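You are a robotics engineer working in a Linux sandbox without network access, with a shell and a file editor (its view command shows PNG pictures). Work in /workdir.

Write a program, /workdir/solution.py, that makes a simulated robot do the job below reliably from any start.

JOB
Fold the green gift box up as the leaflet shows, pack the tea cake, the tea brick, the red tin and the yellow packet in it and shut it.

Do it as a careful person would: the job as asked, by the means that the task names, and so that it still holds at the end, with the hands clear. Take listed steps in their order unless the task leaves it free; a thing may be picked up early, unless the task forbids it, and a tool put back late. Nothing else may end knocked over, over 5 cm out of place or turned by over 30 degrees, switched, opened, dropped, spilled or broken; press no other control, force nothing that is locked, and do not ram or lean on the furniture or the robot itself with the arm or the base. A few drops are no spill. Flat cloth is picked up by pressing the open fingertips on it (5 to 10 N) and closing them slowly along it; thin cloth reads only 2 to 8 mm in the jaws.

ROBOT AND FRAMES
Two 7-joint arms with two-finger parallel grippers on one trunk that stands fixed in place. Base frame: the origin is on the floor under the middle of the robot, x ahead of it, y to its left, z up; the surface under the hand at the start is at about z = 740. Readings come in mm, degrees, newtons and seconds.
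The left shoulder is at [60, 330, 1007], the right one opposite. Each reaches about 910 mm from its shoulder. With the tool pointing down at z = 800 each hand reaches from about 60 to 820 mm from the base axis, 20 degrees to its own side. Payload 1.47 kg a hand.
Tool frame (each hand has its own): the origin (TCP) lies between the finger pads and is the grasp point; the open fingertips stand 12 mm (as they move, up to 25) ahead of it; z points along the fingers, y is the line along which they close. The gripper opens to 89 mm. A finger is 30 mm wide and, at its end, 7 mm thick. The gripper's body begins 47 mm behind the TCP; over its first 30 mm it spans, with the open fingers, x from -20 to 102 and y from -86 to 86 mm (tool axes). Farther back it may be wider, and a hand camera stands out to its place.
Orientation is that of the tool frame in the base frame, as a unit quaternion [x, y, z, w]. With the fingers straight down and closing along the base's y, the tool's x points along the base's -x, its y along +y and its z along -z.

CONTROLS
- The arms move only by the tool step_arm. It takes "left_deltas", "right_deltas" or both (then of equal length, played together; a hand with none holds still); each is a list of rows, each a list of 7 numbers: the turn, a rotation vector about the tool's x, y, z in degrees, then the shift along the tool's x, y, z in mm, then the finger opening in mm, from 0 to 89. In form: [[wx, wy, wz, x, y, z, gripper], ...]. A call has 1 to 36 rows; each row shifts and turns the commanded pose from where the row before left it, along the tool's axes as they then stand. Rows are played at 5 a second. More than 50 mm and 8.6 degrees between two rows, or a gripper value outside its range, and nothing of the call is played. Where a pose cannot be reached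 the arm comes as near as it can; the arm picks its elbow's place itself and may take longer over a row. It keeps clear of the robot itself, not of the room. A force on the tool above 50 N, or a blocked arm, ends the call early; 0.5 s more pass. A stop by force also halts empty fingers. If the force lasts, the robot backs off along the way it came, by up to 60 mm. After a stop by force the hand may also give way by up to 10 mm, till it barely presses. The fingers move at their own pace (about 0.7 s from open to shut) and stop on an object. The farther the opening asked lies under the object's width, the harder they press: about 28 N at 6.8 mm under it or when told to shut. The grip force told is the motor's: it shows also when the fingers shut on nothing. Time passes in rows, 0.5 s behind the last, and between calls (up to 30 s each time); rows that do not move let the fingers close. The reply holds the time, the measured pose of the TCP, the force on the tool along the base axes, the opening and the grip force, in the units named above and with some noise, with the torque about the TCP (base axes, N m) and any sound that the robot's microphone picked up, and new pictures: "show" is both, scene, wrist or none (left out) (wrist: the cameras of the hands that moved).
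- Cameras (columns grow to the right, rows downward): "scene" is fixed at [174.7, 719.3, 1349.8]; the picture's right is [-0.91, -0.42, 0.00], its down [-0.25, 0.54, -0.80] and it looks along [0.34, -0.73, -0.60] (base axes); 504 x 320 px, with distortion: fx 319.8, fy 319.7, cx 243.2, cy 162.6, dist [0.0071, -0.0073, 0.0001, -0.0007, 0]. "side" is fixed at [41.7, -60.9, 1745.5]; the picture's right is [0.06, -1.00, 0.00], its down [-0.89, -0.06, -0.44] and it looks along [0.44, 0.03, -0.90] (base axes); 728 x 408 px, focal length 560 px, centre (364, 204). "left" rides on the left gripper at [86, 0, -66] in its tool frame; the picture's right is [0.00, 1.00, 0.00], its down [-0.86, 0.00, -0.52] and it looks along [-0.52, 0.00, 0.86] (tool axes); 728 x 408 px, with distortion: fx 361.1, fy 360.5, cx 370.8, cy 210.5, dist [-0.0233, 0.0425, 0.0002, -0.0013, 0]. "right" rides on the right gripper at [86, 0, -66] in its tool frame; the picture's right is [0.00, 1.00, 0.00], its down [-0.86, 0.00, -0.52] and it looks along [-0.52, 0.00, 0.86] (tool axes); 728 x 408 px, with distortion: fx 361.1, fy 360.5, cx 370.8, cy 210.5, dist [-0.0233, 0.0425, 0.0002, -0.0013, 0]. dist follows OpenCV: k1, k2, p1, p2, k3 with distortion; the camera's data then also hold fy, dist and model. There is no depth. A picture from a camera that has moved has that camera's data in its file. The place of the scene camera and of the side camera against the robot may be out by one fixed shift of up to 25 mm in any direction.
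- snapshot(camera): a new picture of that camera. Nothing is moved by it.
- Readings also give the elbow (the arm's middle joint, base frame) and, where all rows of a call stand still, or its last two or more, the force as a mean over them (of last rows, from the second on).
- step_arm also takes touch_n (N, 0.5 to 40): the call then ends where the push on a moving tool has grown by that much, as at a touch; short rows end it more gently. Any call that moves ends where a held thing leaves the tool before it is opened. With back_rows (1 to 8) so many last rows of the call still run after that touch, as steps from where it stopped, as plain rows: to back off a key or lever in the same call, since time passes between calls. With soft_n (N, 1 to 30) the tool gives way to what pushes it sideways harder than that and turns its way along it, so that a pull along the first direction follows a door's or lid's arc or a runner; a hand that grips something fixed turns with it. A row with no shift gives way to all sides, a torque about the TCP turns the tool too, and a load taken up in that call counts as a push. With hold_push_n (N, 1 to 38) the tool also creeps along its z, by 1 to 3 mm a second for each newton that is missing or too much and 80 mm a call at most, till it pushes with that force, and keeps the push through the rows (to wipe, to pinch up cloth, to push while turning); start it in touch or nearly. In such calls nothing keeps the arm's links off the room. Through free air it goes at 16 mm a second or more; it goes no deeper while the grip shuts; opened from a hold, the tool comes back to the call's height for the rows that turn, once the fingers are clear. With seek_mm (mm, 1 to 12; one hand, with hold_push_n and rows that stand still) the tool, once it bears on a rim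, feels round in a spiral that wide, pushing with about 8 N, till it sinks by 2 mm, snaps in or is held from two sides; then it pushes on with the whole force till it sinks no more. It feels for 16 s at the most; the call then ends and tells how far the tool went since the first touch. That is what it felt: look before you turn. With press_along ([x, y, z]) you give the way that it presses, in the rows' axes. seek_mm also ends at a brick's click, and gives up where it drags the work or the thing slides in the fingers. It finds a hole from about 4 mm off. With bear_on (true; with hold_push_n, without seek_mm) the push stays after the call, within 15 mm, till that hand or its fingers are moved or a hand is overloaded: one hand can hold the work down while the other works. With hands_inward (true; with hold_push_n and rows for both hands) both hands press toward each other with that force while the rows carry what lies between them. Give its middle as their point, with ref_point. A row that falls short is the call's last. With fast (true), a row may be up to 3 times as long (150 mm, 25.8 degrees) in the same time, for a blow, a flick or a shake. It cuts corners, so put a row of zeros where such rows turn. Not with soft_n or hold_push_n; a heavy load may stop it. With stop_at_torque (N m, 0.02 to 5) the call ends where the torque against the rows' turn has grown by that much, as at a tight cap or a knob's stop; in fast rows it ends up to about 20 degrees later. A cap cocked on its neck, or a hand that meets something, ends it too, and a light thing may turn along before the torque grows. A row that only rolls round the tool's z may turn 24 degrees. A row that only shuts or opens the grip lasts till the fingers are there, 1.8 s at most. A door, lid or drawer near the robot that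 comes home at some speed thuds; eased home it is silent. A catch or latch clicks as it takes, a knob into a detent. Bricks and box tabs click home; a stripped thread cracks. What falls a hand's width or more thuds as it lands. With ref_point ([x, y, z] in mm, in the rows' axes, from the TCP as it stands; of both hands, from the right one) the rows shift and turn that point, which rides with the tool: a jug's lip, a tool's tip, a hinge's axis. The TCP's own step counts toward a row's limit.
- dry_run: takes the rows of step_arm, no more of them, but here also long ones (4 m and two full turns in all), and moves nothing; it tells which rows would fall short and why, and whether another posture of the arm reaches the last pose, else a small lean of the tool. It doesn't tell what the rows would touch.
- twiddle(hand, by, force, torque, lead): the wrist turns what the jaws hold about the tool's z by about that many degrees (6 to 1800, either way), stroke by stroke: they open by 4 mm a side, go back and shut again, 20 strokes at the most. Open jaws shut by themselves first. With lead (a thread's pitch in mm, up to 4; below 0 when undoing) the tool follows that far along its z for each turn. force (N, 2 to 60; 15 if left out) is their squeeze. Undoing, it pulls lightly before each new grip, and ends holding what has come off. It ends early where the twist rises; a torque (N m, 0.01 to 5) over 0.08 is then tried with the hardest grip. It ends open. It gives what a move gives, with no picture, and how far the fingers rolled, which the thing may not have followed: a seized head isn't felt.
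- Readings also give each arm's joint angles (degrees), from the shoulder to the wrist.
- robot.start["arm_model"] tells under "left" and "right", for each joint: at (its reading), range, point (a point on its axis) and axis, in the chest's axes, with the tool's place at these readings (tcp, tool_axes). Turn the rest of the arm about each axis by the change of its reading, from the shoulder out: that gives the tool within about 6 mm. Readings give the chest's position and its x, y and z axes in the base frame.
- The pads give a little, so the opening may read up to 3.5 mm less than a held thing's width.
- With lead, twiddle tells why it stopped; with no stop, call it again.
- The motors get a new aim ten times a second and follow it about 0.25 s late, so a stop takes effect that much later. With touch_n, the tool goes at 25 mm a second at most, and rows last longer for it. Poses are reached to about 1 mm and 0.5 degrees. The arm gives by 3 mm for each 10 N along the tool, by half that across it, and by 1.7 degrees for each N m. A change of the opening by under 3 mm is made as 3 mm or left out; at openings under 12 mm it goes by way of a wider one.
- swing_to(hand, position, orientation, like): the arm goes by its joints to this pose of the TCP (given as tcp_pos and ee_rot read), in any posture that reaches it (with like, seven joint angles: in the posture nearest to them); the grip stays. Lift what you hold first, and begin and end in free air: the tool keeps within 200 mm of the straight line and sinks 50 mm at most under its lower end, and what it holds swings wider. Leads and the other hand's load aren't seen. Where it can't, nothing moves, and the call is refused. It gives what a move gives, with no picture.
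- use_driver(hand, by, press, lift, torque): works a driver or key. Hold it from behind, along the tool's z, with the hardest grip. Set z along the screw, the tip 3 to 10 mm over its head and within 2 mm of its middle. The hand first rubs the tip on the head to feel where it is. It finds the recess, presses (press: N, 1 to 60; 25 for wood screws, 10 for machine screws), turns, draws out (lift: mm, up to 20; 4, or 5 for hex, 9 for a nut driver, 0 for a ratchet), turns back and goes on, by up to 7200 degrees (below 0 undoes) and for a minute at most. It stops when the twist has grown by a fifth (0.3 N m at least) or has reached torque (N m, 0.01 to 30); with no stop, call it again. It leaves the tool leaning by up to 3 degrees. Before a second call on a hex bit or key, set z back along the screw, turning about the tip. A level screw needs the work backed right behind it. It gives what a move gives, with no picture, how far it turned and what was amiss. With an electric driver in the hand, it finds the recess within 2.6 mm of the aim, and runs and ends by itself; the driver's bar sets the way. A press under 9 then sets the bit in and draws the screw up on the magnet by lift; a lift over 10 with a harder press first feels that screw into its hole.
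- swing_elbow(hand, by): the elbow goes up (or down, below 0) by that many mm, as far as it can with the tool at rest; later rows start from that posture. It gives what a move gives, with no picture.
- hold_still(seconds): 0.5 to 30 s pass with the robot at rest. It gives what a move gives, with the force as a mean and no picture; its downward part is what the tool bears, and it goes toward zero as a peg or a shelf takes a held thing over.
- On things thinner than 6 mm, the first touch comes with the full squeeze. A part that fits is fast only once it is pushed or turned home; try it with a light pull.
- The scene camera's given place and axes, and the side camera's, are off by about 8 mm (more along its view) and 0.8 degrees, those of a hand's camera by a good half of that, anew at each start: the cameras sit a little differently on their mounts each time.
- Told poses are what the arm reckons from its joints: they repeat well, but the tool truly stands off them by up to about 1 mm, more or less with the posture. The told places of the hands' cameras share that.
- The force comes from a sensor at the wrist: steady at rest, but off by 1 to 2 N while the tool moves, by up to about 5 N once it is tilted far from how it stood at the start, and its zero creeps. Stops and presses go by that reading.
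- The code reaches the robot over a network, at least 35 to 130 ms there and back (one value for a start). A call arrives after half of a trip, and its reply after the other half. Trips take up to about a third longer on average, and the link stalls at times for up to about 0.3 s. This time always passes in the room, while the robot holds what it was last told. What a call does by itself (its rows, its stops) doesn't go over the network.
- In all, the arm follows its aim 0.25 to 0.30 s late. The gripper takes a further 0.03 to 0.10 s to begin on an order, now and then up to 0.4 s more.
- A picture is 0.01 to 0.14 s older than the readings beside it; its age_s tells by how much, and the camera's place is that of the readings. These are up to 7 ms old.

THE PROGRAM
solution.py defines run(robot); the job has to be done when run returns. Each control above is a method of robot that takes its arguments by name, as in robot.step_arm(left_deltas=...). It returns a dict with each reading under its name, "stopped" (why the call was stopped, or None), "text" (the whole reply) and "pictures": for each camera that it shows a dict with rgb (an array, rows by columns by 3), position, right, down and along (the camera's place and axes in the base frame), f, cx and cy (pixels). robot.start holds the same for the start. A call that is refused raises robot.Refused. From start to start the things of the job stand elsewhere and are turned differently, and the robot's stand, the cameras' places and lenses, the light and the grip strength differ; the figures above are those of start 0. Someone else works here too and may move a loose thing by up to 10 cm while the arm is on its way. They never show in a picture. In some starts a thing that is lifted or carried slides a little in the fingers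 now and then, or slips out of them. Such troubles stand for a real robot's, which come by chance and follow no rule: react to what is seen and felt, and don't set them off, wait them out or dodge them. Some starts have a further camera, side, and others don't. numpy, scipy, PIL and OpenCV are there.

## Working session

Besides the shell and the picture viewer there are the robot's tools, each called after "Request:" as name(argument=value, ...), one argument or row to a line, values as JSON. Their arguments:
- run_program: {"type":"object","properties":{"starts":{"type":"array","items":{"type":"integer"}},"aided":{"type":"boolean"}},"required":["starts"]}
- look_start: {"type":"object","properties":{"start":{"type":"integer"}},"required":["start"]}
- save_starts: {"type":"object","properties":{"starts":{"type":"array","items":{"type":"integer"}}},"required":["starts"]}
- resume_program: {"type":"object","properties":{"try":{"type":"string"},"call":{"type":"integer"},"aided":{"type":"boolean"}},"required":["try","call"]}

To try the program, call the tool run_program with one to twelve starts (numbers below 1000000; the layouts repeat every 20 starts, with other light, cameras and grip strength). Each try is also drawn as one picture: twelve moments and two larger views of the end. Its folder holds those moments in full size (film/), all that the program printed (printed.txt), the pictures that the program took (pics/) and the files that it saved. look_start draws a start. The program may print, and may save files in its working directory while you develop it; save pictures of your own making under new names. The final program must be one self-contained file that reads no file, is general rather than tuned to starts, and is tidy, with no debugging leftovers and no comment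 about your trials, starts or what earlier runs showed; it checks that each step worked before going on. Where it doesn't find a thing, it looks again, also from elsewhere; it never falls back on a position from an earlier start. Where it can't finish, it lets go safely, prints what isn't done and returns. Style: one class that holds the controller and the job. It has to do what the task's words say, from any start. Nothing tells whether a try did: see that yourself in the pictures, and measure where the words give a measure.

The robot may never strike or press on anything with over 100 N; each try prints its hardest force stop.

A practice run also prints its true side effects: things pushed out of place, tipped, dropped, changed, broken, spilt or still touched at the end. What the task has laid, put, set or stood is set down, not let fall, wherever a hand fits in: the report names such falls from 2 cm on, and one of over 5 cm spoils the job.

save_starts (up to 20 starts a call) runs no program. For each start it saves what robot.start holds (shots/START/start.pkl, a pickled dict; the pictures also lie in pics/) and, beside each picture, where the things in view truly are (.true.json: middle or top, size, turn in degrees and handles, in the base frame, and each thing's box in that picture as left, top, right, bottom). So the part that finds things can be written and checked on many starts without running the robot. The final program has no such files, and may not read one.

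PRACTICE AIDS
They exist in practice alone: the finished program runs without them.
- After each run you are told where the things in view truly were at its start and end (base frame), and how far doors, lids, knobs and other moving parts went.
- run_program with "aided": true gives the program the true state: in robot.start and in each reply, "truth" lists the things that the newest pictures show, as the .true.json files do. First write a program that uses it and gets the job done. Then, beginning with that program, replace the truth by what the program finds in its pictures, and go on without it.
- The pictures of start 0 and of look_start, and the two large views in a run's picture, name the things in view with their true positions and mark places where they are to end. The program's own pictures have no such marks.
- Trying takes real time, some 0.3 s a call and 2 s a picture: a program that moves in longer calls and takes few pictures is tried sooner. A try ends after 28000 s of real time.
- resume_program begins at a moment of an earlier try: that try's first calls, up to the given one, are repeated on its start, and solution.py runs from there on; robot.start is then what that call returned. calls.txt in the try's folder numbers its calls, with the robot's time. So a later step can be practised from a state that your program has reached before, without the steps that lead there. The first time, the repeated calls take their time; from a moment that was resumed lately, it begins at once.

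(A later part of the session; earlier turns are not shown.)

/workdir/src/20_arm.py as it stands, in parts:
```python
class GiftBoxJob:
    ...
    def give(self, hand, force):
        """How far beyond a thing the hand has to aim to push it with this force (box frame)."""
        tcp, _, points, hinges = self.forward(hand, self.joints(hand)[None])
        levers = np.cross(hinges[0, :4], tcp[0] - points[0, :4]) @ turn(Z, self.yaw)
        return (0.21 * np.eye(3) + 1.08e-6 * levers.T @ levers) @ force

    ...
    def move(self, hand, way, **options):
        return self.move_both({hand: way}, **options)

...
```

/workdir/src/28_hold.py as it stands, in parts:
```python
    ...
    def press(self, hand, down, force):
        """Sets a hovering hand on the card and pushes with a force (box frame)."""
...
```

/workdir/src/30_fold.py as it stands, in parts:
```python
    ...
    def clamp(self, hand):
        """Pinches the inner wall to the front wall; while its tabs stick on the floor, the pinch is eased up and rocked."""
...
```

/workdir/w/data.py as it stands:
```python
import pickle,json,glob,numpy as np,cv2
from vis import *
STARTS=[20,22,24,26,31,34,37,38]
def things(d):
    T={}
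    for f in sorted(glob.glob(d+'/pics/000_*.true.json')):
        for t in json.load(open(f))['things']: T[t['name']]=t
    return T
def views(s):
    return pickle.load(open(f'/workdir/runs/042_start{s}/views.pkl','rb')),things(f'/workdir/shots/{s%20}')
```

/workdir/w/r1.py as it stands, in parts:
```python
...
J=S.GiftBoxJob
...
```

```bash
cd /workdir; cat src/25_see.py src/28_hold.py
```

```text
    # ---- looking

    def view(self, hand, target, roll=0.0, sideways=25.0, distance=350.0, alone=True):
        """Brings a hand's camera over a spot on the table (base frame); the hand is rolled and leans to its own side."""
        side, ways = 1 if hand == "left" else -1, []
        for handicap, forward in zip(range(0, 10, 2), (-8, 0, 10, 20, 30)):
            axes = turn(Z, -self.yaw) @ turn(X, -side * sideways) @ turn(Y, -forward) @ aim(-Z, turn(Z, side * roll) @ -X)
            ways.append((handicap, [Pose(self.to_box([*target, self.table]) + axes @ [0.23 * distance, 0, -distance], axes, 89)]))
        self.travel(self.best_plan(ways, [hand], [False])[0], alone)

    def overview(self, x, y):
        """Pictures from high over the table, so far ahead and so far to either side."""
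        for hand, side in zip(HANDS, (1, -1)):
            self.view(hand, (x, side * y), 0, 0, 400, hand == HANDS[0])
        return [self.sight(hand) for hand in HANDS]

    def box_middle(self):
        return self.to_base((self.corners.min(axis=0) + self.corners.max(axis=0)) / 2)[:2]

    def box_sights(self, roll=0.0):
        for hand in HANDS:
            self.view(hand, self.box_middle(), roll, alone=hand == HANDS[0])
        return [self.sight(hand) for hand in HANDS]

    def note_leaflet(self, sights):
        seen = self.search(sights, whiteness, leaflet_pattern, 290, [CARD], range(-40, 41, 2), (750, 0), (400, 600), 4)
        if seen.score > (0.7 if self.leaflet else 0.4):
            self.leaflet = seen

    def note_teas(self, sights):
        """Follows the teas outside the box that someone has moved."""
        for tea in TEAS:
            if tea.name in self.teas and not self.set_down.get(tea.name):
                seen = self.spotted(tea, sights, self.teas[tea.name].spot, (140, 140))
                if seen and np.linalg.norm(seen.spot - self.teas[tea.name].spot) > 25:
                    self.teas[tea.name] = seen

    def survey(self):
        """Finds the blank, the leaflet, the table's edge and height and the teas, and learns how the cameras sit."""
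        for x, y in OVERVIEWS:
            sights = self.overview(x, y)
            blank = self.search(sights, greenness, blank_pattern, 380, [CARD], range(0, 360, 5), grain=5)
            if blank.score < 0.5:
                continue
            self.expect({"x": blank.spot[0], "y": blank.spot[1], "yaw": blank.heading})
            for hand, roll in product(HANDS, (-70, 70)):
                self.view(hand, self.box_middle(), roll, 10)
                sights.append(self.sight(hand))
            self.note_leaflet(sights)
            self.feel_table()
            if self.calibrate(sights):
                self.note_leaflet(sights)
                self.table_edge = self.search(sights, woodness, edge_pattern, 510, [0], [0], (300, 0), (250, 500), 4).spot[0]
                self.teas = {tea.name: seen for tea in TEAS for seen in [self.spotted(tea, sights)] if seen}
                log("survey", self.table, self.table_edge, self.leaflet, self.mounts) #D
                return self.look()
        raise Failure("the flat gift box was not found")

    def feel_table(self):
        """Learns the table's height from a touch on the box's floor."""
        plan, (over, down) = self.best_plan([(lean / 3, [self.pressing(CARD * Z, turn(Z, -self.yaw) @ -X, lean, lift) for lift in (30, 0)])
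                                             for lean in (0, 12, 24)])
        hand = self.travel(plan)
        if self.move(hand, [down._replace(tip=down.tip - 25 * Z)], step=3, touch_n=4):
            raise Failure("the table was not felt")
        self.table += self.pose(hand, aimed=False).tip[2] - down.tip[2]
        self.let_go(hand)

    def calibrate(self, sights):
        """Learns each camera's mount from its pictures of the flat blank; tells whether they all agree."""
        turned = self.to_base([0, 136, 0])
        for start in (self.belief(), {**self.belief(), "x": turned[0], "y": turned[1], "yaw": self.yaw + 180}):
            misfits = []
            for hand in HANDS:
                own = [sight for sight in sights if sight.hand == hand]
                start = self.fitted(own, {**start, **dict.fromkeys(MOUNT_DOUBT, 0)}, {**PLACE_DOUBT, **MOUNT_DOUBT}, (8, 4, 2, 1))
                self.mounts[hand] = np.array([start[i] for i in MOUNT_DOUBT])
                misfits.append(self.misfit(own, start))
            log("calibrate %.4f %.4f" % tuple(misfits)) #D
            if max(misfits) < 0.01:
                self.believe(start)
                return True
        return False

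    @staticmethod
    def any_angles(creases):
        return dict.fromkeys(creases, range(-45 if creases[0].endswith("ear") else 0, 121, 5 * len(creases)))

    def measure(self, sights, values, doubtful):
        """Fits the box to the pictures; each group of doubtful creases may be bent by any amount."""
        values = self.fitted(sights, values, PLACE_DOUBT, (8, 4))
        for _ in range(2):
            for group in doubtful:
                values = self.likeliest(sights, values, self.any_angles(group), 2 if len(group) == 1 else 4)
            values = self.fitted(sights, values, {**PLACE_DOUBT, **{name: 10 for group in doubtful for name in group}}, (4, 2))
        return self.fitted(sights, values, {**PLACE_DOUBT, **{name: 3 for name in self.folds if values[name] and name not in self.locked}}, (1,))

    def recognised(self, sights, doubtful):
        """The values that fit the pictures best; the search widens till the box looks as in them."""
        before, found = self.belief(), []
        shapes = [self.any_angles(group) for group in doubtful]
        around = {name: before[name] + np.arange(-3, 4) * step for name, step in (("x", 35), ("y", 35), ("yaw", 12))}
        for grids, unsure in (([], []), (shapes, []), ([around], []), ([*shapes, around], [[name] for name in self.folds])):
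            values = before
            for grid in grids:
                values = self.likeliest(sights, values, grid, 8)
            found.append(self.measure(sights, values, doubtful + unsure))
            if self.misfit(sights, found[-1]) < 0.015:
                break
        log("searches", len(found)) if len(found) > 1 else 0 #D
        return min(found, key=lambda values: self.misfit(sights, values))

    def look(self, *doubtful):
        """Measures where the box stands, how far its creases are bent and where the teas in sight are."""
        for roll in (0, 50, -40):
            sights = self.box_sights(roll)
            values = self.recognised(sights, [group for group in doubtful if group[0] not in self.locked])
            self.compare_truth("look", sights, values) #D
            if self.misfit(sights, values) < 0.05:
                self.believe(values)
                self.note_leaflet(sights)
                self.note_teas(sights)
                self.sights = sights
                self.dump() #D
                return
        raise Failure("the box can't be made out")

    def confirm(self, hand):
        """Makes sure, from where a hand hovers, that the box still stands about where it was seen, and follows a small shift.

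        One close picture can mislead, so each alarm, which leads to a proper look, widens what passes for the same step.
        """
        sights = [self.sight(hand)]
        values = self.fitted(sights, self.belief(), {"x": 3, "y": 3, "yaw": 1}, (8, 4, 2))
        self.compare_truth("hover", sights, values) #D
        near = np.array([*self.pose(hand).tip[:2], 0])
        shift, misfit = np.linalg.norm(self.placed(near, values) - self.to_base(near)), self.misfit(sights, values)
        if max(shift / 14, misfit / 0.08) > 1 + self.alarms:
            self.alarms += 1
            raise Failure("the box seems to have moved")
        if shift > 4 and misfit < 0.012:
            self.believe(values)

    def spotted(self, tea, sights, middle=(600, 0), extent=(450, 700), grain=2.0):
        """Where the pictures show a tea, on the table or on the card; None if they don't."""
        for colour, pattern, heights, period, least in tea.signs:
            seen = self.search(sights, colour, pattern, 48, heights, np.arange(0, period, 4 * grain), middle, extent, grain)
            self.compare_tea(tea, seen, least) #D
            if seen.score > least:
                return seen
        return None

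    def find_tea(self, tea):
        """Looks all over the table for a tea."""
        for overview in (None, *OVERVIEWS):
            seen = self.spotted(tea, self.overview(*overview) if overview else self.box_sights())
            if seen:
                return seen
        raise Failure(f"the {tea.name} was not found")

    # ---- holding and sliding the box

    @staticmethod
    def pressing(spot, away, lean, lift=0.0, gap=60):
        """Open fingertips on the card at a spot, or so high over it, with the hand leaning one way."""
        return Pose(spot + (15 * sind(lean) + lift) * Z, aim(-cosd(lean) * Z - sind(lean) * away, away), gap)

    def press(self, hand, down, force):
        """Sets a hovering hand on the card and pushes with a force (box frame)."""
        self.move(hand, [down._replace(tip=down.tip + 8 * Z)], step=25)
        self.move(hand, [down._replace(tip=down.tip + lift) for lift in (3 * Z, self.give(hand, force))], step=4)
        if self.state["stopped"] or self.force(hand)[2] < -0.4 * force[2]:
            self.rep('no press', [hand], []) #D
            raise Failure("the box is not under the hand as it should be")
        lacking = force + self.force(hand)
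        if np.linalg.norm(lacking) > 4:
            self.shift(hand, self.give(hand, lacking), step=2)
        self.rep('press', [hand], []) #D

    def hold_down(self, choices, force, gap=60):
        """One hand presses the card to the table while the other goes to its work; gives that hand and its way's label.

        A choice holds a spot to press on, the way that the hand may lean and the other hand's ways.
        """
        (holder, worker), (down, label) = self.best_pair([
            ([(self.pressing(spot, away, lean, 0, gap), [self.pressing(spot, away, lean, lift, gap) for lift in (70, 0)])
              for lean in (15, 30, 0)], ways) for spot, away, ways in choices])
        self.confirm(self.travel(holder))
        self.press(holder.hand, down, force)
        self.confirm(self.travel(worker, alone=False))
        return worker.hand, label

    def let_go(self, hand):
        now = self.pose(hand, aimed=False)
        self.move(hand, [now, Pose(now.tip + 70 * Z, now.axes, min(now.gap + 4, 89))], step=25)

    def slid(self, points, slide, share=1.0):
        """Where points of the box come to (base frame) when it is slid by x and y and turned about its middle."""
        middle = self.to_base([0, 68, 0])
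        return (self.to_base(points) - middle) @ turn(Z, share * slide[2]).T + middle + share * np.array([*slide[:2], 0])

    def best_slide(self):
        """The least slide that brings every flap within easy reach and clear of the leaflet, with the box on the table."""
        edges = np.array([flap.crease + flap.length * flap.out for flap in (*SIDES, *WINGS, TUCK, INNER)]
                         + [(x, y, 0) for x in (-125, 125) for y in (-115, 115)])
        body = np.array([(x, y, 0) for x in (-85, 85) for y in (-85, 240)])
        shoulders = np.array([self.chain[hand]["points"][0, :2] for hand in HANDS])

        def cost(slide):
            points = self.slid(edges, slide)
            reach = np.linalg.norm(points[:, None, :2] - shoulders, axis=2).min(axis=1)
            faults = [reach.max() - 665, 300 - reach.min(), 235 - points[:, 0].min(), 55 - self.from_leaflet(points).min(),
                      3 * (abs(wrap(self.yaw + slide[2], 180)) - 28), 2 * (self.table_edge + 15 - self.slid(body, slide)[:, 0].min())]
            return 10 * np.maximum(faults, 0).sum() + np.hypot(*slide[:2]) + 4 * abs(slide[2]) + 120 * any(slide)

        return min(product(range(-210, 100, 15), range(-60, 61, 30), range(-30, 31, 5)), key=cost)

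    def slide_box(self, slide):
        """Slides the blank under both hands."""
        toward = turn(Z, -self.yaw) @ -X

        def way(y, lean):
            down = self.pressing(np.array([0, y, CARD]) + 25 * toward, toward, lean)
            return [down._replace(tip=down.tip + 70 * Z)] + [
                Pose(self.to_box(self.slid(down.tip, slide, share)), turn(Z, share * slide[2]) @ down.axes, down.gap) for share in np.linspace(0, 1, 5)]

        plans, ways = self.best_pair([[[(way(y, lean),) * 2 for lean in (0, 12, 24)] for y in (-20, 205)]])
        for plan, way in zip(plans, ways):
            self.confirm(self.travel(plan, alone=plan is plans[0]))
            self.press(plan.hand, way[1], -12 * Z)
        self.move_both({plan.hand: [pose._replace(tip=pose.tip + self.give(plan.hand, -12 * Z)) for pose in way[2:]]
                        for plan, way in zip(plans, ways)}, step=8, swing=2)
        self.rep('slid', HANDS, []) #D
        for hand in HANDS:
            self.let_go(hand)
        origin = self.slid(np.zeros(3), slide)
        self.expect({"x": origin[0], "y": origin[1], "yaw": self.yaw + slide[2]})

    def leeway(self, spots, slide):
        """How far teas at these spots would be out of the way of the sliding blank, and of the fingers at its flaps."""
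        swept = np.vstack([self.slid(self.corners, slide, share) for share in np.linspace(0, 1, 8)])
        fingers = self.slid(np.array([flap.crease + (flap.length + 14) * flap.out + along * np.cross(flap.out, Z)
                                      for flap in (*SIDES, *WINGS, TUCK, INNER) for along in (-25, 0, 25)]), slide)
        return np.minimum(cdist(spots, swept[:, :2]).min(axis=1) - 42, cdist(spots, fingers[:, :2]).min(axis=1) - 52)

    def in_the_way(self, slide):
        return [tea for tea in TEAS if tea.name in self.teas and self.leeway([self.teas[tea.name].spot], slide)[0] < 0]

    def has_room(self):
        slide = self.best_slide()
        return not any(slide) and not self.in_the_way(slide)

    def make_room(self):
        """Sets teas aside that lie in the way, and slides the blank to where it can be folded."""
        slide = self.best_slide()
        log("slide", slide) #D
        for tea in self.in_the_way(slide):
            spots = self.teas[tea.name].spot + np.array(list(product(range(-200, 201, 10), repeat=2)))
            others = [seen.spot for name, seen in self.teas.items() if name != tea.name] + [self.box_middle()]
            spare = np.min([self.leeway(spots, slide) - 34, cdist(spots, others).min(axis=1) - 105, spots[:, 0] - self.table_edge - 70,
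                            560 - np.abs(spots[:, 1]), self.from_leaflet(np.c_[spots, np.full(len(spots), self.table)]) - 110], axis=0)
            aside = spots[np.argmin(cdist(spots, [self.teas[tea.name].spot])[:, 0] - 10 * np.minimum(spare, 0))]
            self.carry(tea, self.to_box([*aside, self.table]), self.corners[:, 2].max() + 25, [None])
        if any(slide):
            self.slide_box(slide)
```

```bash
cd /workdir; cat src/30_fold.py
```

```text
    # ---- folding

    @staticmethod
    def at_edge(flap, angle, lean, gap, below=0.0, offset=0.0):
        """An open hand, leaning outward, whose outer finger meets a flap with its pad so far past the edge."""
        radial, normal = cosd(angle) * flap.out + sind(angle) * Z, cosd(angle) * Z - sind(angle) * flap.out
        along, across = -sind(lean) * flap.out - cosd(lean) * Z, cosd(lean) * flap.out - sind(lean) * Z
        edge = flap.crease + flap.length * radial - (1.5 if below else 0.7) * normal
        corner = edge + below * (along if angle + lean < 90 else -radial)
        return Pose(corner - across * gap / 2 + offset, aim(along, np.cross(flap.out, Z)), gap)

    def on_edge(self, hand, flap, angle, lean, gap, below, inward, upward):
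        """The same, pushing toward the crease and round it with these forces."""
        force = upward * (cosd(angle) * Z - sind(angle) * flap.out) - inward * (cosd(angle) * flap.out + sind(angle) * Z)
        return self.at_edge(flap, angle, lean, gap, below, self.give(hand, force) + 0.1 * (force @ flap.out) * flap.out)

    def outline(self, flap, steps):
        """The way points of some steps (see on_edge), after one above the flap's edge."""
        return [self.at_edge(flap, 0, 6, steps[0][2], 0, 15 * flap.out + 50 * Z)] + [self.at_edge(flap, *step[:4]) for step in steps]

    def pry(self, hand, flap, lift):
        """Pushes a finger's pad against a flat flap's edge and lifts it by the friction there, so that a finger fits under it.

        Gives the flap as it was felt to lie.
        """
        gap, (angle, lean, last_gap) = lift[0][2], lift[-1][:3]
        for push in (16, 18, 20):
            felt = flap
            self.move(hand, [self.at_edge(flap, 0, 6, gap, 0, 8 * flap.out + up * Z) for up in (4, 4, -1.5, -1.5)])
            self.move(hand, [self.at_edge(flap, 0, 6, gap, 0, -1.5 * Z)], step=4)
            for _ in range(3):
                self.move(hand, [self.on_edge(hand, felt, 0, 6, gap, 0, 16, -5)] * 3, step=4)
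                self.rep('preload', [hand], []) #D
                lacking = push - self.force(hand) @ flap.out
                felt = felt._replace(crease=felt.crease - np.clip(0.4 * lacking, -2, 4) * flap.out)
                if abs(lacking) < 2:
                    break
            self.move(hand, [self.on_edge(hand, felt, *step) for step in lift], step=3.5, swing=4)
            self.rep('first', [hand], [flap.name, 'front', 'top'][:1 + 2 * (flap.name == 'inner')]) #D
            self.rest(hand)
            laden = self.force(hand)
            self.move(hand, [self.on_edge(hand, felt, angle - 15, 0.6 * lean, last_gap, 0, 3, 0),
                             self.at_edge(felt, 0.45 * angle, 0.45 * lean, last_gap, 0, 13 * flap.out)], step=9)
            self.rest(hand)
            log('   laden', laden, self.force(hand)) #D
            if np.linalg.norm(laden - self.force(hand)) > 1.2:
                return felt
        raise Failure(f"the {flap.name} slips off the finger")

    @staticmethod
    def strokes(flap, lean):
        """Steps (see on_edge) that lift a flap off the table by its edge, and then bend it over by its face."""
        gap = min(flap.length + 8, 56)
        lift = [(0, np.degrees(3.6 / gap), gap, 0, 18, -2), (8, -3, gap, 0, 21, 2), (16, -2, gap + 4, 0, 24, 4),
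                (25, 3, gap + 4, 0, 21, 4), (35, 8, gap + 4, 0, 19, 4), (45, 13, gap + 4, 0, 18, 4)]
        bend = [(15, 6, gap, 10, 3, 0), (25, 8, gap, 10, 7, 2), (35, 10, 40, 10, 8, 4), (50, 12, 32, 10, 6, 4), (65, 12, 24, 10, 5, 3),
                *((angle, 12 + (lean - 12) * share, 17, 11, 0, 4 + 2 * share)
                  for angle, share in zip([*np.linspace(78, flap.overfold - 16, 5), *(flap.overfold - np.arange(12, -1, -4))], (0.2, 0.5, 0.8, *[1] * 6)))]
        return lift, bend

    def raise_flap(self, flap):
        """Holds the box down with one hand, while the other raises a flap and creases it, further if it sprang back too far."""
        def ways(offset):
            shifted = flap._replace(crease=flap.crease + offset, overfold=flap.overfold + 8 * (angle > 60))
            return [((shifted, lean), self.outline(shifted, sum(self.strokes(shifted, lean), []))) for lean in (16, 5, 27)]

        angle, middle, along = self.folds[flap.name], np.array([*flap.crease[:2], CARD]), np.cross(flap.out, Z)
        hand, (flap, lean) = self.hold_down([(middle - 115 * flap.out, -flap.out, ways(0))] + [
            (middle - 98 * flap.out + 44 * way, way, ways(-24 * way)) for way in (along, -along)], 9 * flap.out - 38 * Z)
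        lift, bend = self.strokes(flap, lean)
        bend = [step for step in bend if step[0] > min(angle, 70) - 25]
        if angle < 14:
            flap = self.pry(hand, flap, lift)
        self.move(hand, [self.at_edge(flap, *bend[0][:4], 10 * flap.out + up * Z) for up in (45, 0)[angle < 14:]], step=10)
        self.move(hand, [self.on_edge(hand, flap, *step) for step in bend[:-4]], step=6, swing=4)
        # A side's ears come to bear on the flat walls beside the floor, and would be bent back by going on.
        for step in bend[-4:]:
            self.rep('bend', [hand], [flap.name]) #D
            if np.linalg.norm(self.force(hand)) > 9:
                break
            self.move(hand, [self.on_edge(hand, flap, *step)] * 2)
        self.rep('second', [hand], [flap.name]) #D
        self.state = self.robot.hold_still(seconds=8)
        self.move(hand, [self.at_edge(flap, *step[:4]) for step in bend[-5:-10:-1]] + [self.at_edge(flap, 66, 8, 30, 10, up * Z) for up in (0, 40)], step=12)
        self.let_go(OTHER[hand])
        self.expect({flap.name: 83})

    @staticmethod
    def ear_way(side, end, wall, ear):
        """Way points for shut fingers to push an ear in; side and end are signs along x and y, wall and ear the creases' angles."""
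        up, inward = cosd(wall) * side * X + sind(wall) * Z, cosd(wall) * Z - sind(wall) * side * X

        def pose(angle, clear=0.0, rise=0.0):
            along, normal = cosd(angle) * end * Y + sind(angle) * inward, cosd(angle) * inward - sind(angle) * end * Y
            roll = np.clip(angle, 45, 135) - 90
            facing = cosd(roll) * side * X + sind(roll) * end * Y
            tip = np.array([side * 86.5, end * 78.2, 1.5]) + 18 * up + 36 * along - (9 + clear) * normal
            return Pose(tip + rise * Z, aim(-Z, side * facing), 0)

        push = [pose(angle) for angle in np.linspace(0, EAR_OVERFOLD[end] + 8 * (ear > 60), 10)]
        return [pose(min(ear, 0), 26, 50), pose(min(ear, 0), 26), *push, pose(110), pose(76, 6), pose(76, 6, 55)]

    def fold_ears(self, end):
        """Turns in the two ears at the front (-1) or the back (1), as far as they aren't yet."""
        ears = {f"{name} {'back' if end > 0 else 'front'} ear": (side, self.folds[name + " side"]) for name, side in (("right", 1), ("left", -1))}
        ways = {name: self.ear_way(side, end, wall, self.folds[name]) for name, (side, wall) in ears.items() if not self.folded(name)}
        spots = [110] if end < 0 else [-105, 220] if self.folds["front"] < 10 else [220]
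        hand, _ = self.hold_down([(np.array([0, y, CARD]), np.sign(y) * Y, [(None, sum(ways.values(), []))]) for y in spots], -22 * Z)
        for name, way in ways.items():
            self.move(hand, way[:2])
            self.move(hand, way[2:-3], step=12)
            self.rep('over', [hand], [name]) #D
            self.state = self.robot.hold_still(seconds=6)
            self.move(hand, way[-3:], step=20)
            self.expect({name: 90})
        self.let_go(OTHER[hand])

    @staticmethod
    def forward_at(angle):
        """The way that a front panel points when it is raised by an angle."""
        return sind(angle) * Z - cosd(angle) * Y

    def over_wall(self, wall, gap, offset=0.0, lean=0.0):
        """Fingers, leaning inward, that reach down to just over the front wall's top crease, the outer pad on the card."""
        up = self.forward_at(90 + lean)
        tip = FRONT.crease + 47.1 * self.forward_at(wall) + 0.7 * up + max(gap - CARD, 0) / 2 * np.cross(up, X)
        return Pose(tip + offset, aim(-up, -X), gap)

    def rolling(self, wall, bend):
        """The inner finger pushes the inner wall, ever nearer its edge, while the outer one stays outside the front wall.

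        wall is the front wall's angle, bend that of the two creases along its top together.
        """
        lengths = (47.1, 6.7, np.interp(bend, [80, 110, 150], [24, 34, 43]), 4.5)
        pad = FRONT.crease - 3 * (Y + Z) + sum(length * self.forward_at(wall + angle)
                                               for length, angle in zip(lengths, (0, min(0.8 * bend, 97), bend, bend - 90)))
        gap = 56 if bend < 110 else pad[1] - FRONT.crease[1] + CARD / 2
        return Pose(pad - gap / 2 * Y, aim(-Z, -X), gap)

    def squaring_way(self):
        """Way points for shut fingers to push both sides upright, which lean out after their ears were turned."""
        over = self.corners[:, 2].max() + 20
        return [Pose(np.array([side * x, -45, z]), aim(-Z, -X), 0) for side in (1, -1)
                for x, z in ((130, over), (130, 38), (112, 38), (105, 38), (105, 38), (105, 38), (120, 38), (120, over))]

    def creasing_ways(self, wall, bend):
        """Way points to get the fingers round the front wall's top, to pinch the card over it and to fold the wall down from there."""
        if wall + bend < 50:
            upright = 80
            enter = [self.at_edge(FRONT._replace(length=chord), angle, 12, 40, 11) for angle, chord in
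                     ((9, 108), (9, 97), (14, 94), (22, 92), (35, 90), (55, 89), (75, 89))] + [self.over_wall(58, 46, up * Z) for up in (30, 0)]
        else:
            upright = np.clip(100 - bend, 20, 80)
            outside = (self.corners[:, 1].min() - 12 - FRONT.crease[1] + 47.1 * cosd(upright)) * Y
            enter = [self.over_wall(upright, 70, outside + up * Z) for up in (80, 0)]
        pinch = [self.over_wall(upright, gap) for gap in (46, 46, 34, 24, 14, 0, 0, 0)]
        if upright < 80:
            pinch += [self.over_wall(angle, 0) for angle in np.linspace(upright, 80, 4)] + [self.over_wall(80, gap) for gap in (16, 16, 0, 0, 0)]
        crease = [self.over_wall(angle, 0, -inward * self.forward_at(angle), lean) for angle, lean, inward in
                  ((89, 0, 0), (89, 0, 0), (70, 0, 0), (55, 0, 1), (40, 3, 2), (25, 8, 3), (10, 18, 3), *[(10, 20, 3)] * 4, (28, 18, 0), (45, 16, 0))]
        return enter + pinch, crease

    def rolling_ways(self):
        """Way points to get behind the creased front wall, to push it up and to roll the inner wall down."""
        push = [self.rolling(*angles) for angles in np.linspace((45, 60), (88, 80), 5)]
        behind = ([self.over_wall(45, 56, up * Z - 14 * Y, 6) for up in (0, 0, 65)]
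                  + [push[0]._replace(tip=push[0].tip - 25 * Y + up * Z) for up in (45, -5)])
        return behind, push, [self.rolling(90, angle) for angle in (90, 104, 116, 128, 140, 150)]

    @staticmethod
    def astride(gap, offset=0.0):
        """Fingers down at the foot of the upright front wall, the outer one on its outer face."""
        return Pose(np.array([0, -83.1 + max(gap, 10) / 2, 4.5]) + offset, aim(-Z, -X), gap)

    def roll_front(self):
        """Raises the front wall and rolls the inner wall down over the ears; gives the hand, which is then astride the two.

        The inner wall only gets over the ears if the wall's top crease gives first, so that one is broken in beforehand.
        """
        wall, bend = self.folds["front"], self.folds["top"] + self.folds["inner"]
        lift = [(angle, lean, 56, 0, push, 2 * (angle > 0)) for angle, lean, push in
                ((0, 3.7, 18), (6, -1, 20), (14, -1, 22), (25, 4, 22), (35, 9, 20), (45, 15, 20), (56, 22, 20))]
        square, pried = self.squaring_way(), self.outline(INNER, lift) if wall + bend < 50 else []
        (pinch, crease), (behind, push, roll) = self.creasing_ways(wall, bend), self.rolling_ways()
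        hand = self.hold_floor(square + pried + pinch + crease + behind + push + roll)
        names = ['front', 'top', 'inner', 'right side', 'left side', 'right front ear', 'left front ear'] #D
        self.move(hand, square + (pried or pinch)[:1], step=25)
        self.rep('square', [hand], names) #D
        if 2 * wall + bend < 14:
            self.pry(hand, INNER, lift)
        self.move(hand, pinch, step=8)
        self.rep('pinch', [hand], names) #D
        self.move(hand, crease, step=5)
        self.move(hand, behind, step=20)
        self.rep('behind', [hand], names) #D
        self.move(hand, push, step=10)
        self.rep('up', [hand], names) #D
        if not self.move(hand, roll, step=4, touch_n=12):
            self.rep('jam', [hand], names) #D
            raise Failure("the inner wall catches on the ears")
        self.rep('roll', [hand], names) #D
        return hand

    def hold_floor(self, way):
        return self.hold_down([(np.array([0, 45, CARD]), Y, [(None, way)])], -9 * Y - 36 * Z, 30)[0]

    def clamp(self, hand):
        """Pinches the inner wall to the front wall; while its tabs stick on the floor, the pinch is eased up and rocked."""
        self.shift(OTHER[hand], self.give(OTHER[hand], 15 * Y), step=2)
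        self.move(hand, [self.astride(gap) for gap in (26, 26, 20, 20, 14, 14, 0, 0, 0, 0)])
        for _ in range(4):
            self.rep('clamp', [hand], ['front', 'top', 'inner']) #D
            if self.width(hand) < 11:
                return
            self.move(hand, [self.astride(0, offset) for offset in (10 * Z, 10 * Z - 5 * Y, -5 * Y, 0, 0, 0)], step=2)
        raise Failure("the inner wall sticks on the floor")

    def fold_front(self):
        """Folds the inner wall down against the front wall, then presses on their top till both tabs have clicked home."""
        self.locked, self.clicks = {}, 0
        if self.folds["front"] < 78:
            hand = self.roll_front()
        else:
            way = [self.astride(56, up * Z - 4 * Y) for up in (80, 6)]
            hand = self.hold_floor(way)
            self.move(hand, way, step=15)
        self.clamp(hand)
        self.move(hand, [self.astride(30, up * Z - 10 * Y) for up in (3, 3, 60)], step=25)
        for x, force in ((0, 25), (48, 35), (-48, 35)):
            if self.clicks < 2:
                self.move(hand, [self.astride(0, x * X + 60 * Z)] * 4)
                self.press(hand, self.astride(0, x * X + 45.5 * Z), -force * Z)
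                self.move(hand, [self.astride(0, x * X + 60 * Z)], step=10)
        self.rep('home %d' % self.clicks, [hand], ['front', 'top', 'inner']) #D
        self.let_go(OTHER[hand])
        self.locked = LOCKED
        self.expect(LOCKED)
```

```bash
cd /workdir; cat src/40_pack.py src/50_shut.py src/60_job.py src/90_dev.py; cat w/r1.py; ls w
```

```text
    # ---- packing

    def grasps(self, tea):
        """Upright hand poses, at a tea's foot, that take it by its width and leave the fingers room."""
        seen = self.teas[tea.name]
        others = np.array([[*other.spot, self.table] for name, other in self.teas.items() if name != tea.name]).reshape(-1, 3)
        raised = self.corners[self.corners[:, 2] > 2 * CARD]
        foot = self.to_box([*seen.spot, self.table])
        foot[2] = CARD * (abs(foot[0]) < 100 and -90 < foot[1] < 295)
        found = []
        for roll in np.arange(0, 180, tea.symmetry or 45):
            pose = Pose(foot, aim(-Z, turn(Z, seen.heading + roll - self.yaw) @ X), tea.width + 24)
            fingers = [(foot + side * (pose.gap / 2 + 4) * pose.axes[:, 1])[:2] for side in (1, -1)]
            found.append((min(cdist(fingers, self.to_box(others)[:, :2]).min(initial=99) - 30, cdist(fingers, raised[:, :2]).min(initial=99)), pose))
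        most = max(room for room, _ in found)
        return [pose for room, pose in found if room >= min(most, 22)]

    def carrying_way(self, grasp, spot, height, facing, lean, grip):
        """Way points over a tea, down at it, up with it, over a spot and down there; the hand may lean toward the robot."""
        tilt = turn(Y, lean * np.sign((turn(Z, self.yaw) @ grasp.axes)[0, 0]))
        taken, put = grasp.axes @ tilt, (grasp.axes if facing is None else aim(-Z, facing)) @ tilt
        here, there = (foot + (3.5 + 15 * sind(lean)) * Z for foot in (grasp.tip, spot))
        return [Pose(here + 75 * Z, taken, grasp.gap), Pose(here, taken, grasp.gap), Pose(here + (height - grasp.tip[2]) * Z, taken, grip),
                Pose(there + (height - spot[2]) * Z, put, grip), Pose(there, put, grip)]

    def holds(self, hand, tea):
        return abs(self.width(hand) - tea.width + 1) < 3.2

    def hover_over(self, tea, spot, height, facings):
        """Brings a hand over a tea and takes a closer look; gives the hand and the way points to carry the tea by."""
        for _ in range(4):
            before = self.teas[tea.name] = self.teas.get(tea.name) or self.find_tea(tea)
            plan, (_, down, up, over, placed) = self.best_plan([(lean / 2, self.carrying_way(grasp, spot, height, facing, lean, tea.width - 5))
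                                                                for lean, grasp, facing in product((0, 20), self.grasps(tea), facings)])
            hand = self.travel(plan)
            seen = self.spotted(tea, [self.sight(hand)], before.spot, (90, 90), 1)
            if not seen:
                del self.teas[tea.name]
                continue
            self.teas[tea.name] = seen
            shift = turn(Z, -self.yaw) @ [*(seen.spot - before.spot), 0]
            spin = wrap(seen.heading - before.heading, tea.symmetry) if tea.symmetry else 0
            if np.linalg.norm(shift) < 15 and abs(spin) < 15:
                return hand, [Pose(pose.tip + shift, turn(Z, spin) @ pose.axes, pose.gap) for pose in (down, up)] + [over, placed]
        raise Failure(f"the {tea.name} is never where it was seen")

    def pick_up(self, hand, tea, down, grip):
        self.move(hand, [down._replace(tip=down.tip + 28 * Z)] * 2)
        if not self.move(hand, [down], step=5, touch_n=6):
            raise Failure(f"the fingers met something at the {tea.name}")
        self.move(hand, [down._replace(gap=gap) for gap in [tea.width + 8] * 3 + [grip] * 3])
        self.rep('grip', [hand], []) #D
        if not self.holds(hand, tea):
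            self.shift(hand, 0, gap=down.gap)
            raise Failure(f"the {tea.name} is not between the fingers")

    def bring(self, hand, tea, way, **options):
        """Moves a held tea; tells whether it got to the end of the way."""
        arrived = self.move(hand, way, carrying=True, **options)
        if not self.holds(hand, tea):
            raise Failure(f"the {tea.name} slipped out")
        return arrived

    def lower(self, hand, tea, placed):
        """Lowers a held tea till it stands; tells whether that is about as low as it should be."""
        if self.bring(hand, tea, [placed._replace(tip=placed.tip + 8 * Z)], step=5, touch_n=6):
            self.bring(hand, tea, [placed._replace(tip=placed.tip - 4 * Z)], step=1.5, touch_n=4)
        self.rep('down', [hand], []) #D
        return self.pose(hand, aimed=False).tip[2] < placed.tip[2] + 14

    def carry(self, tea, spot, height, facings):
        """Takes a tea at a height to a spot (box frame) and sets it down, facing one of some ways or (None) as it was.

        If something is in its way, the tea goes back to where it came from.
        """
        hand, (down, up, over, placed) = self.hover_over(tea, spot, height, facings)
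        self.pick_up(hand, tea, down, up.gap)
        seen = self.teas.pop(tea.name)
        delivered = self.bring(hand, tea, [up, over, over], step=28) and self.lower(hand, tea, placed)
        if not delivered:
            self.bring(hand, tea, [self.pose(hand)._replace(tip=np.array([*self.pose(hand).tip[:2], over.tip[2]])), up], step=28)
            placed = down._replace(gap=up.gap)
            self.lower(hand, tea, placed)
        self.shift(hand, 0, gap=tea.width + 8)
        self.shift(hand, 70 * Z, step=25)
        spin = Rotation.from_matrix(placed.axes @ down.axes.T).as_rotvec(degrees=True)[2]
        self.teas[tea.name] = Match(seen.score, self.to_base(placed.tip)[:2], seen.heading + spin)
        if not delivered:
            raise Failure(f"something is in the way of the {tea.name}")

    def pack(self, tea):
        self.set_down[tea.name] = False
        self.carry(tea, np.array([*tea.place, CARD]), WALL + 12, (Y, -Y))
        self.set_down[tea.name] = True

    def packed(self, tea):
        """Whether a tea was set down in the box and shows at its place there."""
        seen = self.set_down.get(tea.name) and self.spotted(tea, self.sights, self.origin, (85, 85), 1.5)
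        if seen:
            self.teas[tea.name] = seen
        return bool(seen) and np.linalg.norm(self.to_box([*seen.spot, 0])[:2] - tea.place) < 14

    # ---- shutting

    @staticmethod
    def on_lid(back, lid, along, off=0.0):
        """A point so far along the lid and so far off its inner side, with the back wall and the lid at these angles from the table."""
        return (np.array([0, 81.6, 1.5]) + 47 * np.array([0, cosd(back), sind(back)])
                + along * np.array([0, cosd(lid), sind(lid)]) + off * np.array([0, -sind(lid), cosd(lid)]))

    @staticmethod
    def shoehorn(lean, x=0.0, offset=0.0):
        """Fingertips on the front wall's top, leaning outward, with their narrow sides just inside the wall."""
        axes = aim(sind(lean) * Y - cosd(lean) * Z, -Y)
        return Pose(np.array([x, -82.5, WALL]) + 3 * axes[:, 0] + offset, axes, 36)

    def behind_lid(self, back, lid, radius, lean=30, clear=0.0):
        """Fingers, leaning back, whose narrow sides or tips touch the lid's outer face so far from its hinge."""
        axes, outward = aim(-sind(lean) * Y - cosd(lean) * Z, Y), sind(lid) * Y - cosd(lid) * Z
        if lid + lean < 90:
            return Pose(self.on_lid(back, lid, LID + 1.5, -1.5) + (LID - radius) * axes[:, 2] + (15 + clear) * axes[:, 0], axes, 36)
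        return Pose(self.on_lid(back, lid, radius, -1.5) + (15 * abs(outward @ axes[:, 0]) + clear) * outward, axes, 36)

    def wing_way(self, side):
        """Way points to take a wing by its faces and raise the lid and the back wall by it."""
        def pinch(angle, gap=0, out=0):
            along = sind(angle - 32) * Y - cosd(angle - 32) * Z
            return Pose(self.on_lid(angle, angle, 85, 18) + side * 83 * X - out * along, aim(along, -Y), gap)

        return [pinch(0, 30, 55), pinch(0, 30), *(pinch(angle) for angle in (0, 12, 24, 36, 48, 60, 45, 30)), pinch(30, 30), pinch(30, 30, 55)]

    def hold_front(self, ways):
        """One hand presses on the front wall's top while the other goes to one of some ways; gives that hand and its way."""
        (holder, worker), (_, way) = self.best_pair([([(None, [self.shoehorn(22, 0, 70 * Z), self.shoehorn(22)])], [(way, way) for way in ways])])
        self.confirm(self.travel(holder))
        self.press(holder.hand, self.shoehorn(22), -20 * Z)
        self.confirm(self.travel(worker, alone=False))
        return worker.hand, way

    def lid_slope(self):
        return self.folds["back"] + self.folds["lid"]

    def lift_lid(self):
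        """Bends the back wall up so far that the lid stays off the table."""
        names = ['back', 'lid', 'tuck'] #D
        hand, way = self.hold_front([self.wing_way(side) for side in (1, -1)])
        self.move(hand, [way[1]] * 2 + [way[2]] * 4, step=25)
        self.rep('pinch', [hand, OTHER[hand]], names) #D
        self.move(hand, way[3:8], step=20, carrying=True)
        self.rep('lift', [hand, OTHER[hand]], names) #D
        self.state = self.robot.hold_still(seconds=4)
        self.move(hand, way[8:], step=25)
        self.let_go(OTHER[hand])
        self.expect({"back": 20})

    def shut(self):
        """Swings the lid over; the other hand holds the box by its front wall and guides the tuck flap in behind it."""
        names = ['back', 'lid', 'tuck'] #D
        back, slope = self.folds["back"], self.lid_slope()
        steps = [(38, 42, 130), (50, 59, 130), (65, 80, 120), (80, 100, 108), (90, 115, 100), (90, 130, 100), (90, 143, 101), (90, 155, 102)]
        radius = np.interp(slope, [25, 59, 100], [125, 130, 105])
        outside = self.behind_lid(back, slope, radius, clear=24)
        over = [self.behind_lid(back, slope, radius)] + [self.behind_lid(*step) for step in steps if step[1] > slope + 5]
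        hand, _ = self.hold_front([[outside._replace(tip=outside.tip + 70 * Z + 30 * Y), outside, *over]])
        other, press = OTHER[hand], self.pose(OTHER[hand]).tip - self.shoehorn(22).tip
        self.move(hand, [outside], step=30)
        self.move(hand, over, step=15)
        self.rep('push', [hand], names) #D
        tucking = ((157, 12), (160, 4), (164, 0), (168, 0), (172, 0))
        self.move_both({hand: [self.behind_lid(90, lid, 103) for lid, _ in tucking],
                        other: [self.shoehorn(lean, 0, press) for _, lean in tucking]}, step=2, swing=2)
        self.rep('tuck', [hand, other], names) #D
        self.move(other, [self.shoehorn(12, 0, press), self.shoehorn(15, 0, 3 * Z), self.shoehorn(22, 0, 20 * Z - 20 * Y)._replace(gap=40)], step=10)
        self.move(hand, [self.behind_lid(90, lid, 103) for lid in (176, 180, 182)], step=3)
        self.rep('press', [hand], names) #D
        self.state = self.robot.hold_still(seconds=10)
        self.shift(hand, 40 * Z, step=5)
        self.expect({"back": 90, "lid": 90, "tuck": 88, "right wing": 88, "left wing": 88})

    # ---- the job

    def folded(self, *creases):
        return all(self.folds[name] >= LEAST_FOLD[name] for name in creases)

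    def steps(self):
        """The steps of the job, in the leaflet's order."""
        def fold(goal, action, done, doubtful):
            def with_room():
                self.insist(Step("make room", self.make_room, self.has_room, []))
                action()

            return Step(goal, with_room, done, doubtful)

        def flap(flap):
            return fold(f"raise the {flap.name}", partial(self.raise_flap, flap), partial(self.folded, flap.name),
                        [[name] for name, (parent, _) in PANELS.items() if flap.name in (name, parent)])

        def ears(end, where):
            names = [f"{side} {where} ear" for side in ("right", "left")]
            return fold(f"turn the {where} ears in", partial(self.fold_ears, end), partial(self.folded, *names),
                        [[name] for name in ("right side", "left side", *names)])

        front = fold("lock the front wall", self.fold_front, lambda: self.locked and self.folded("front"),
                     [["front", "top", "inner"], ["right side"], ["left side"]])
        packing = [Step(f"pack the {tea.name}", partial(self.pack, tea), partial(self.packed, tea), []) for tea in TEAS]
        # What later work may have disturbed comes up once more before the lid hides it.
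        return [*map(flap, SIDES), ears(1, "back"), ears(-1, "front"), front, *map(flap, (*WINGS, TUCK)), ears(1, "back"), *packing, *packing,
                Step("lift the lid", self.lift_lid, lambda: self.lid_slope() > 11, [["back", "lid"]]),
                Step("shut the lid", self.shut, lambda: self.lid_slope() > 175 and self.folded("back"), [["back", "lid"]])]

    def insist(self, step):
        """Does a step and looks at what came of it, till the pictures show that it is done."""
        for _ in range(5):
            if step.done():
                return
            log("==", step.goal, "t=%.0f" % self.state["time_s"], "cpu=%.0f" % time.process_time()) #D
            try:
                step.action()
                self.alarms = 0
            except (Failure, self.robot.Refused) as trouble:
                print(f"Trouble while trying to {step.goal}: {trouble}.")
                self.back_off()
            self.look(*step.doubtful)
        if not step.done():
            raise Failure(f"could not {step.goal}")

    def back_off(self):
        for hand in HANDS:
            if self.pose(hand, aimed=False).tip[2] < 150:
                self.let_go(hand)

    def work(self, first=0):
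        steps = self.steps()[first:]
        try:
            if not first: #D
                self.survey()
            while steps:
                self.insist(steps[0])
                del steps[0]
            print("The box is folded, packed and shut.")
        except (Failure, self.robot.Refused) as trouble:
            print(f"Giving up: {trouble}. Not done: {'; '.join(dict.fromkeys(step.goal for step in steps))}.")
            self.back_off()
        for hand in HANDS:
            self.park(hand)

    def rep(self, m, hands, names): #D
        snd = [l for l in self.state.get('text', '').split('\n') if 'sound' in l or 'click' in l.lower() or 'heard' in l] #D
        a = truth(self, self.state) #D
        if names and DEEP: a = see(self, quiet=True) #D
        log(' ', m, *[f"{h[0]} {self.pose(h, False).tip} F{self.force(h)} g{self.width(h)}" for h in hands], *[f"{n}={a[n]:.0f}" for n in names if n in a], *(['box %.0f %.0f %.0f %.0f %.0f' % a['box']] if 'box' in a else []), *snd) #D

    def compare_truth(self, m, sights, v): #D
        a = self.__dict__.get('ang', {}) #D
        b = a.get('box', (self.origin[0], self.origin[1], 0, self.yaw)) #D
        log(' ', m, 'mis %.3f' % self.misfit(sights, v), 'vs truth %.1f %.1f %.1f' % (v['x'] - b[0], v['y'] - b[1], wrap(v['yaw'] - b[3])), 'vs last %.1f %.1f %.1f' % (v['x'] - self.origin[0], v['y'] - self.origin[1], v['yaw'] - self.yaw), #D
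            *[f"{''.join(w[0] for w in n.split()) if ' ' in n else n}={v[n]:.0f}" + (f"/{a[n]:.0f}" if n in a else "") for n in self.folds if m == 'look' and (abs(v[n]) > 1 or abs(a.get(n, 0)) > 2)]) #D

    def compare_tea(self, tea, seen, least): #D
        t = self.__dict__.get('tr', {}).get(tea.name) #D
        if seen.score < least: return #D
        if t and not TEAS_LOG and np.linalg.norm(seen.spot - t['centre'][:2]) < 6: return #D
        log(' ', tea.name, '%.2f' % seen.score, seen.spot - (t['centre'][:2] if t else 0), round(wrap(seen.heading - (t['yaw'] if t else 0), tea.symmetry)) if tea.symmetry else '') #D

    def dump(self): #D
        d = {k: getattr(self, k) for k in ('table', 'table_edge', 'mounts', 'tints', 'set_down', 'locked')} #D
        d.update(belief=self.belief(), leaflet=tuple(self.leaflet), teas={k: tuple(v) for k, v in self.teas.items()}) #D
        pickle.dump(d, open('state_%06.1f.pkl' % self.state['time_s'], 'wb')) #D
import sys; sys.path.insert(0,'/workdir')
import solution as S, fake, time, pickle, numpy as np
from data import things
L=pickle.load(open('leaflets.pkl','rb'))
EDGE=dict(zip(range(20),[225,368,265,260,362,372,225,257,305,345,310,358,300,225,275,346,286,225,298,262]))
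out=[]
def log(*a,**k):
    if a[0].startswith('pair'): out.append(a[0][5:]+('(%d,%d,%d;%d%d%d)'%a[1][1:] if a[1] else ''))
    elif a[0]=='plan': out.append('p'+a[2]) if int(a[2])<18 else 0
    elif a[0]=='slide': out.append(str(a[1]).replace(' ',''))
J=S.GiftBoxJob
S.log=log; J.rep=lambda *a:0; S.print=lambda *a,**k:0; J.confirm=lambda *a:0; J.sight=lambda *a:0
J.force=lambda s,h: np.array([0,0,30.])+14*getattr(s,'_out',S.Z*0)
pry=J.pry
def p2(s,hand,flap,lift):
    s._out=flap.out
    try: return pry(s,hand,flap,lift)
    finally: s._out=S.Z*0
J.pry=p2
J.spotted=lambda s,tea,*a: s.known[tea.name]
carry=J.carry
def c2(s,tea,*a):
    s.known=dict(s.teas); w=J.width; J.width=lambda *a: tea.width-1
    if a[-1][0] is None: out.append(tea.name[-4:]+'>%.0f'%np.linalg.norm(s.to_base(a[0])[:2]-s.teas[tea.name].spot))
    try: carry(s,tea,*a)
    finally: J.width=w
J.carry=c2
def job(i):
    r=fake.Fake(S,i); b=J(r); T=things(f'/workdir/shots/{i}'); t=T['green gift box']; b.expect({'x':t['centre'][0],'y':t['centre'][1],'yaw':t['yaw']}); b.leaflet=S.Match(1,*L[i]); b.table_edge=EDGE[i]
    b.teas={tea.name:S.Match(1,np.array(T[tea.name]['centre'][:2]),T[tea.name]['yaw']) for tea in S.TEAS}
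    return r,b
def check(name,r,b):
    steps=[('room',b.make_room),('sides',lambda:[b.raise_flap(f) for f in S.SIDES]),('be',lambda:b.fold_ears(1)),('fe',lambda:b.fold_ears(-1)),('front',b.fold_front),
      ('wings',lambda:[b.raise_flap(f) for f in S.WINGS]),('tuck',lambda:b.raise_flap(S.TUCK)),
      ('pack',lambda:[b.pack(tea) for tea in S.TEAS]),('shut',b.shut)]
    line=[]; t0=time.time()
    for n,f in steps:
        out.clear(); r.issues.clear()
        b.box_sights()
        try: f()
        except S.Failure as e: out.append('FAIL')
        o=[x for x in out if not (x[:2].isdigit() and int(x[:2])>=15)]
        if o or r.issues: line.append(n+' '+' '.join(o)+('!%d'%len(r.issues) if r.issues else ''))
    print(name,' | '.join(line),'%.0fs/%.0f'%(time.time()-t0,r.t),flush=True)
if __name__=='__main__':
    for i in map(int,sys.argv[1:]): check(i,*job(i))
a.png
avg.pkl
b.png
c.png
cal.pkl
cal2.pkl
data.py
e1.py
e10.py
e11.py
e12.py
e13.py
e14.py
e15.py
e16.py
e17.py
e18.py
e19.py
e2.py
e20.py
e21.py
e22.py
e3.py
e4.py
e5.py
e6.py
e7.py
e8.py
e9.py
ed.py
edges.pkl
fake.py
fitc.py
full.py
kin0.py
ld.py
leaflets.pkl
lefts.png
lib0.py
lib1.py
mont.py
o.png
o1.txt
o2.txt
r1.py
r2.py
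r3.py
res.py
resume.py
rights.png
scenes.png
sides.png
state_0259.3.pkl
t1.py
t2.py
t3.py
t4.py
t5.py
t6.py
v1.py
v2.py
v3.py
v4.py
v5.py
views.pkl
vis.py
x1.py
```

```bash
cd /workdir/w; cat fake.py; python3 - <<'E'
import re
s=open('r1.py').read()
s=s.replace("J.force=lambda s,h: np.array([0,0,30.])+14*getattr(s,'_out',S.Z*0)","J.force=lambda s,h: np.array([0,0,0.])+16*getattr(s,'_out',S.Z*0)+(np.random.rand()*3 if hasattr(s,'_out') else 0)*S.X\ndef press(s,hand,down,force):\n    s.move(hand,[down._replace(tip=down.tip+8*S.Z)],step=25); s.move(hand,[down._replace(tip=down.tip+l) for l in (3*S.Z,s.give(hand,force))],step=4)\nJ.press=press\nclamp=J.clamp\ndef cl(s,h):\n    w=J.width; J.width=lambda *a:8\n    try: clamp(s,h)\n    finally: J.width=w\nJ.clamp=cl")
s=s.replace("('shut',b.shut)]","('lift',b.lift_lid),('shut',b.shut)]")
open('r1.py','w').write(s)
E
(timeout 500 python3 r1.py 0 1 2 3 4 5 6 7 8 9 > o1.txt 2>&1 &  timeout 500 python3 r1.py 10 11 12 13 14 15 16 17 18 19 > o2.txt 2>&1; wait); cat o1.txt o2.txt
```

```text
import numpy as np,pickle,json,sys
from scipy.spatial.transform import Rotation
class Fake:
    class Refused(Exception): pass
    def __init__(s,S,start):
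        s.S=S; s.start=pickle.load(open(f'/workdir/shots/{start}/start.pkl','rb'))
        s.start['truth']=json.load(open(f'/workdir/shots/{start}/pics/000_side.true.json'))['things']
        s.k=S.GiftBoxJob(s); s.q={h:s.k.joints(h) for h in S.HANDS}; s.g={h:89. for h in S.HANDS}; s.t=0; s.log=[]; s.text=''
        s.cmd={h:s.k.measured(h) for h in S.HANDS}; s.issues=[]; s.watch=None
    def reply(s):
        o=dict(s.start); o['text']=s.text; o['stopped']=None; o['time_s']=s.t
        for h in s.q:
            t,a,_,_=s.k.forward(h,s.q[h][None]); o[h+'_tcp_pos']=t[0].tolist(); o[h+'_ee_rot']=Rotation.from_matrix(a[0]).as_quat().tolist()
            o[h+'_joint angles']=s.q[h].tolist(); o[h+'_gripper_width']=s.g[h]
        return o
    def note(s,kind):
        if s.watch: s.watch(s,kind)
    def step_arm(s,left_deltas=None,right_deltas=None,**k):
        D={h:d for h,d in (('left',left_deltas),('right',right_deltas)) if d}
        for i in range(len(next(iter(D.values())))):
            for h,d in D.items():
                r=np.array(d[i]); p,a=s.cmd[h]; s.cmd[h]=p+a@r[3:6],a@Rotation.from_rotvec(r[:3],degrees=True).as_matrix(); s.g[h]=r[6]
                q,miss=s.k.solve(h,s.q[h][None],*s.cmd[h],4); s.q[h]=q[0]
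                lo,hi=s.k.chain[h]['range'].T
                if miss[0]>2 or (q[0]<lo).any() or (q[0]>hi).any(): s.issues.append(('reach',h,round(float(miss[0])),q[0].round()))
            s.t+=.2; s.note('row')
        s.t+=.6
        return s.reply()
    def swing_to(s,hand,position,orientation,like):
        s.cmd[hand]=np.array(position),Rotation.from_quat(orientation).as_matrix()
        q,miss=s.k.solve(hand,np.array(like)[None],*s.cmd[hand],6)
        q0=s.q[hand]
        for u in np.linspace(0,1,10)[1:]: s.q[hand]=q0+(q[0]-q0)*u; s.note('swing')
        s.t+=3; return s.reply()
    def hold_still(s,seconds): s.t+=seconds; return s.reply()
    def snapshot(s,camera): o=s.reply(); o['pictures']={camera:{}}; return o
0 room (-15,0,-15) | sides FAIL | front FAIL | wings FAIL 28s/625
1 room (-15,30,0) | sides FAIL 29s/681
2 room (0,0,0) | sides FAIL 31s/691
3 room (0,0,0) | tuck FAIL 35s/748
4 room (-120,0,0) cket>110 | front FAIL | wings FAIL 38s/757
5 room (-60,0,0) | wings FAIL | tuck FAIL 36s/753
6 room (75,-60,-5) 38s/782
7 room (0,0,0) | tuck FAIL 24s/706
8 room (-60,0,0) cket>71 | sides FAIL | be !1 32s/776
9 room (0,0,0) | sides FAIL 30s/675
10 room (0,0,0) | sides FAIL | wings FAIL | tuck FAIL 30s/607
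11 room (-120,0,0) | wings FAIL 34s/752
12 room (-45,0,0) cket>50 40s/782
13 room (0,0,0) | fe 14(22,10,72;010) | wings FAIL | tuck FAIL 35s/760
14 room (15,0,20) rick>50 | sides FAIL | wings FAIL 29s/676
15 room (-45,0,0) | front FAIL | pack p5 40s/754
16 room (-60,-30,0) rick>50 | sides FAIL 36s/780
17 room (30,0,0) rick>45 | sides 13(22,16,45;210) 32s/768
18 room (0,0,0) cket>90 | tuck FAIL 38s/770
19 room (-15,0,5) | sides FAIL | front FAIL | wings FAIL 31s/691
```

```bash
cd /workdir/w; sed -i 's/(np.random.rand()\*3 if hasattr(s,._out.) else 0)\*S.X/0*S.X/' r1.py; python3 - <<'E'
s=open('r1.py').read()
s=s.replace("J.force=lambda s,h: np.array([0,0,0.])+16*getattr(s,'_out',S.Z*0)+0*S.X","import itertools; cnt=itertools.count()\nJ.force=lambda s,h: 16*getattr(s,'_out',S.Z*0)+(next(cnt)%2)*2*S.Z")
open('r1.py','w').write(s)
E
grep -n "J.force" r1.py; cp ../solution.py ../bak/full_0820.py; (nohup nice python3 r1.py 0 1 2 3 4 5 6 7 8 9 10 11 12 13 14 15 16 17 18 19 > o1.txt 2>&1 &) ; sleep 3
```

```text
14:J.force=lambda s,h: 16*getattr(s,'_out',S.Z*0)+(next(cnt)%2)*2*S.Z
```

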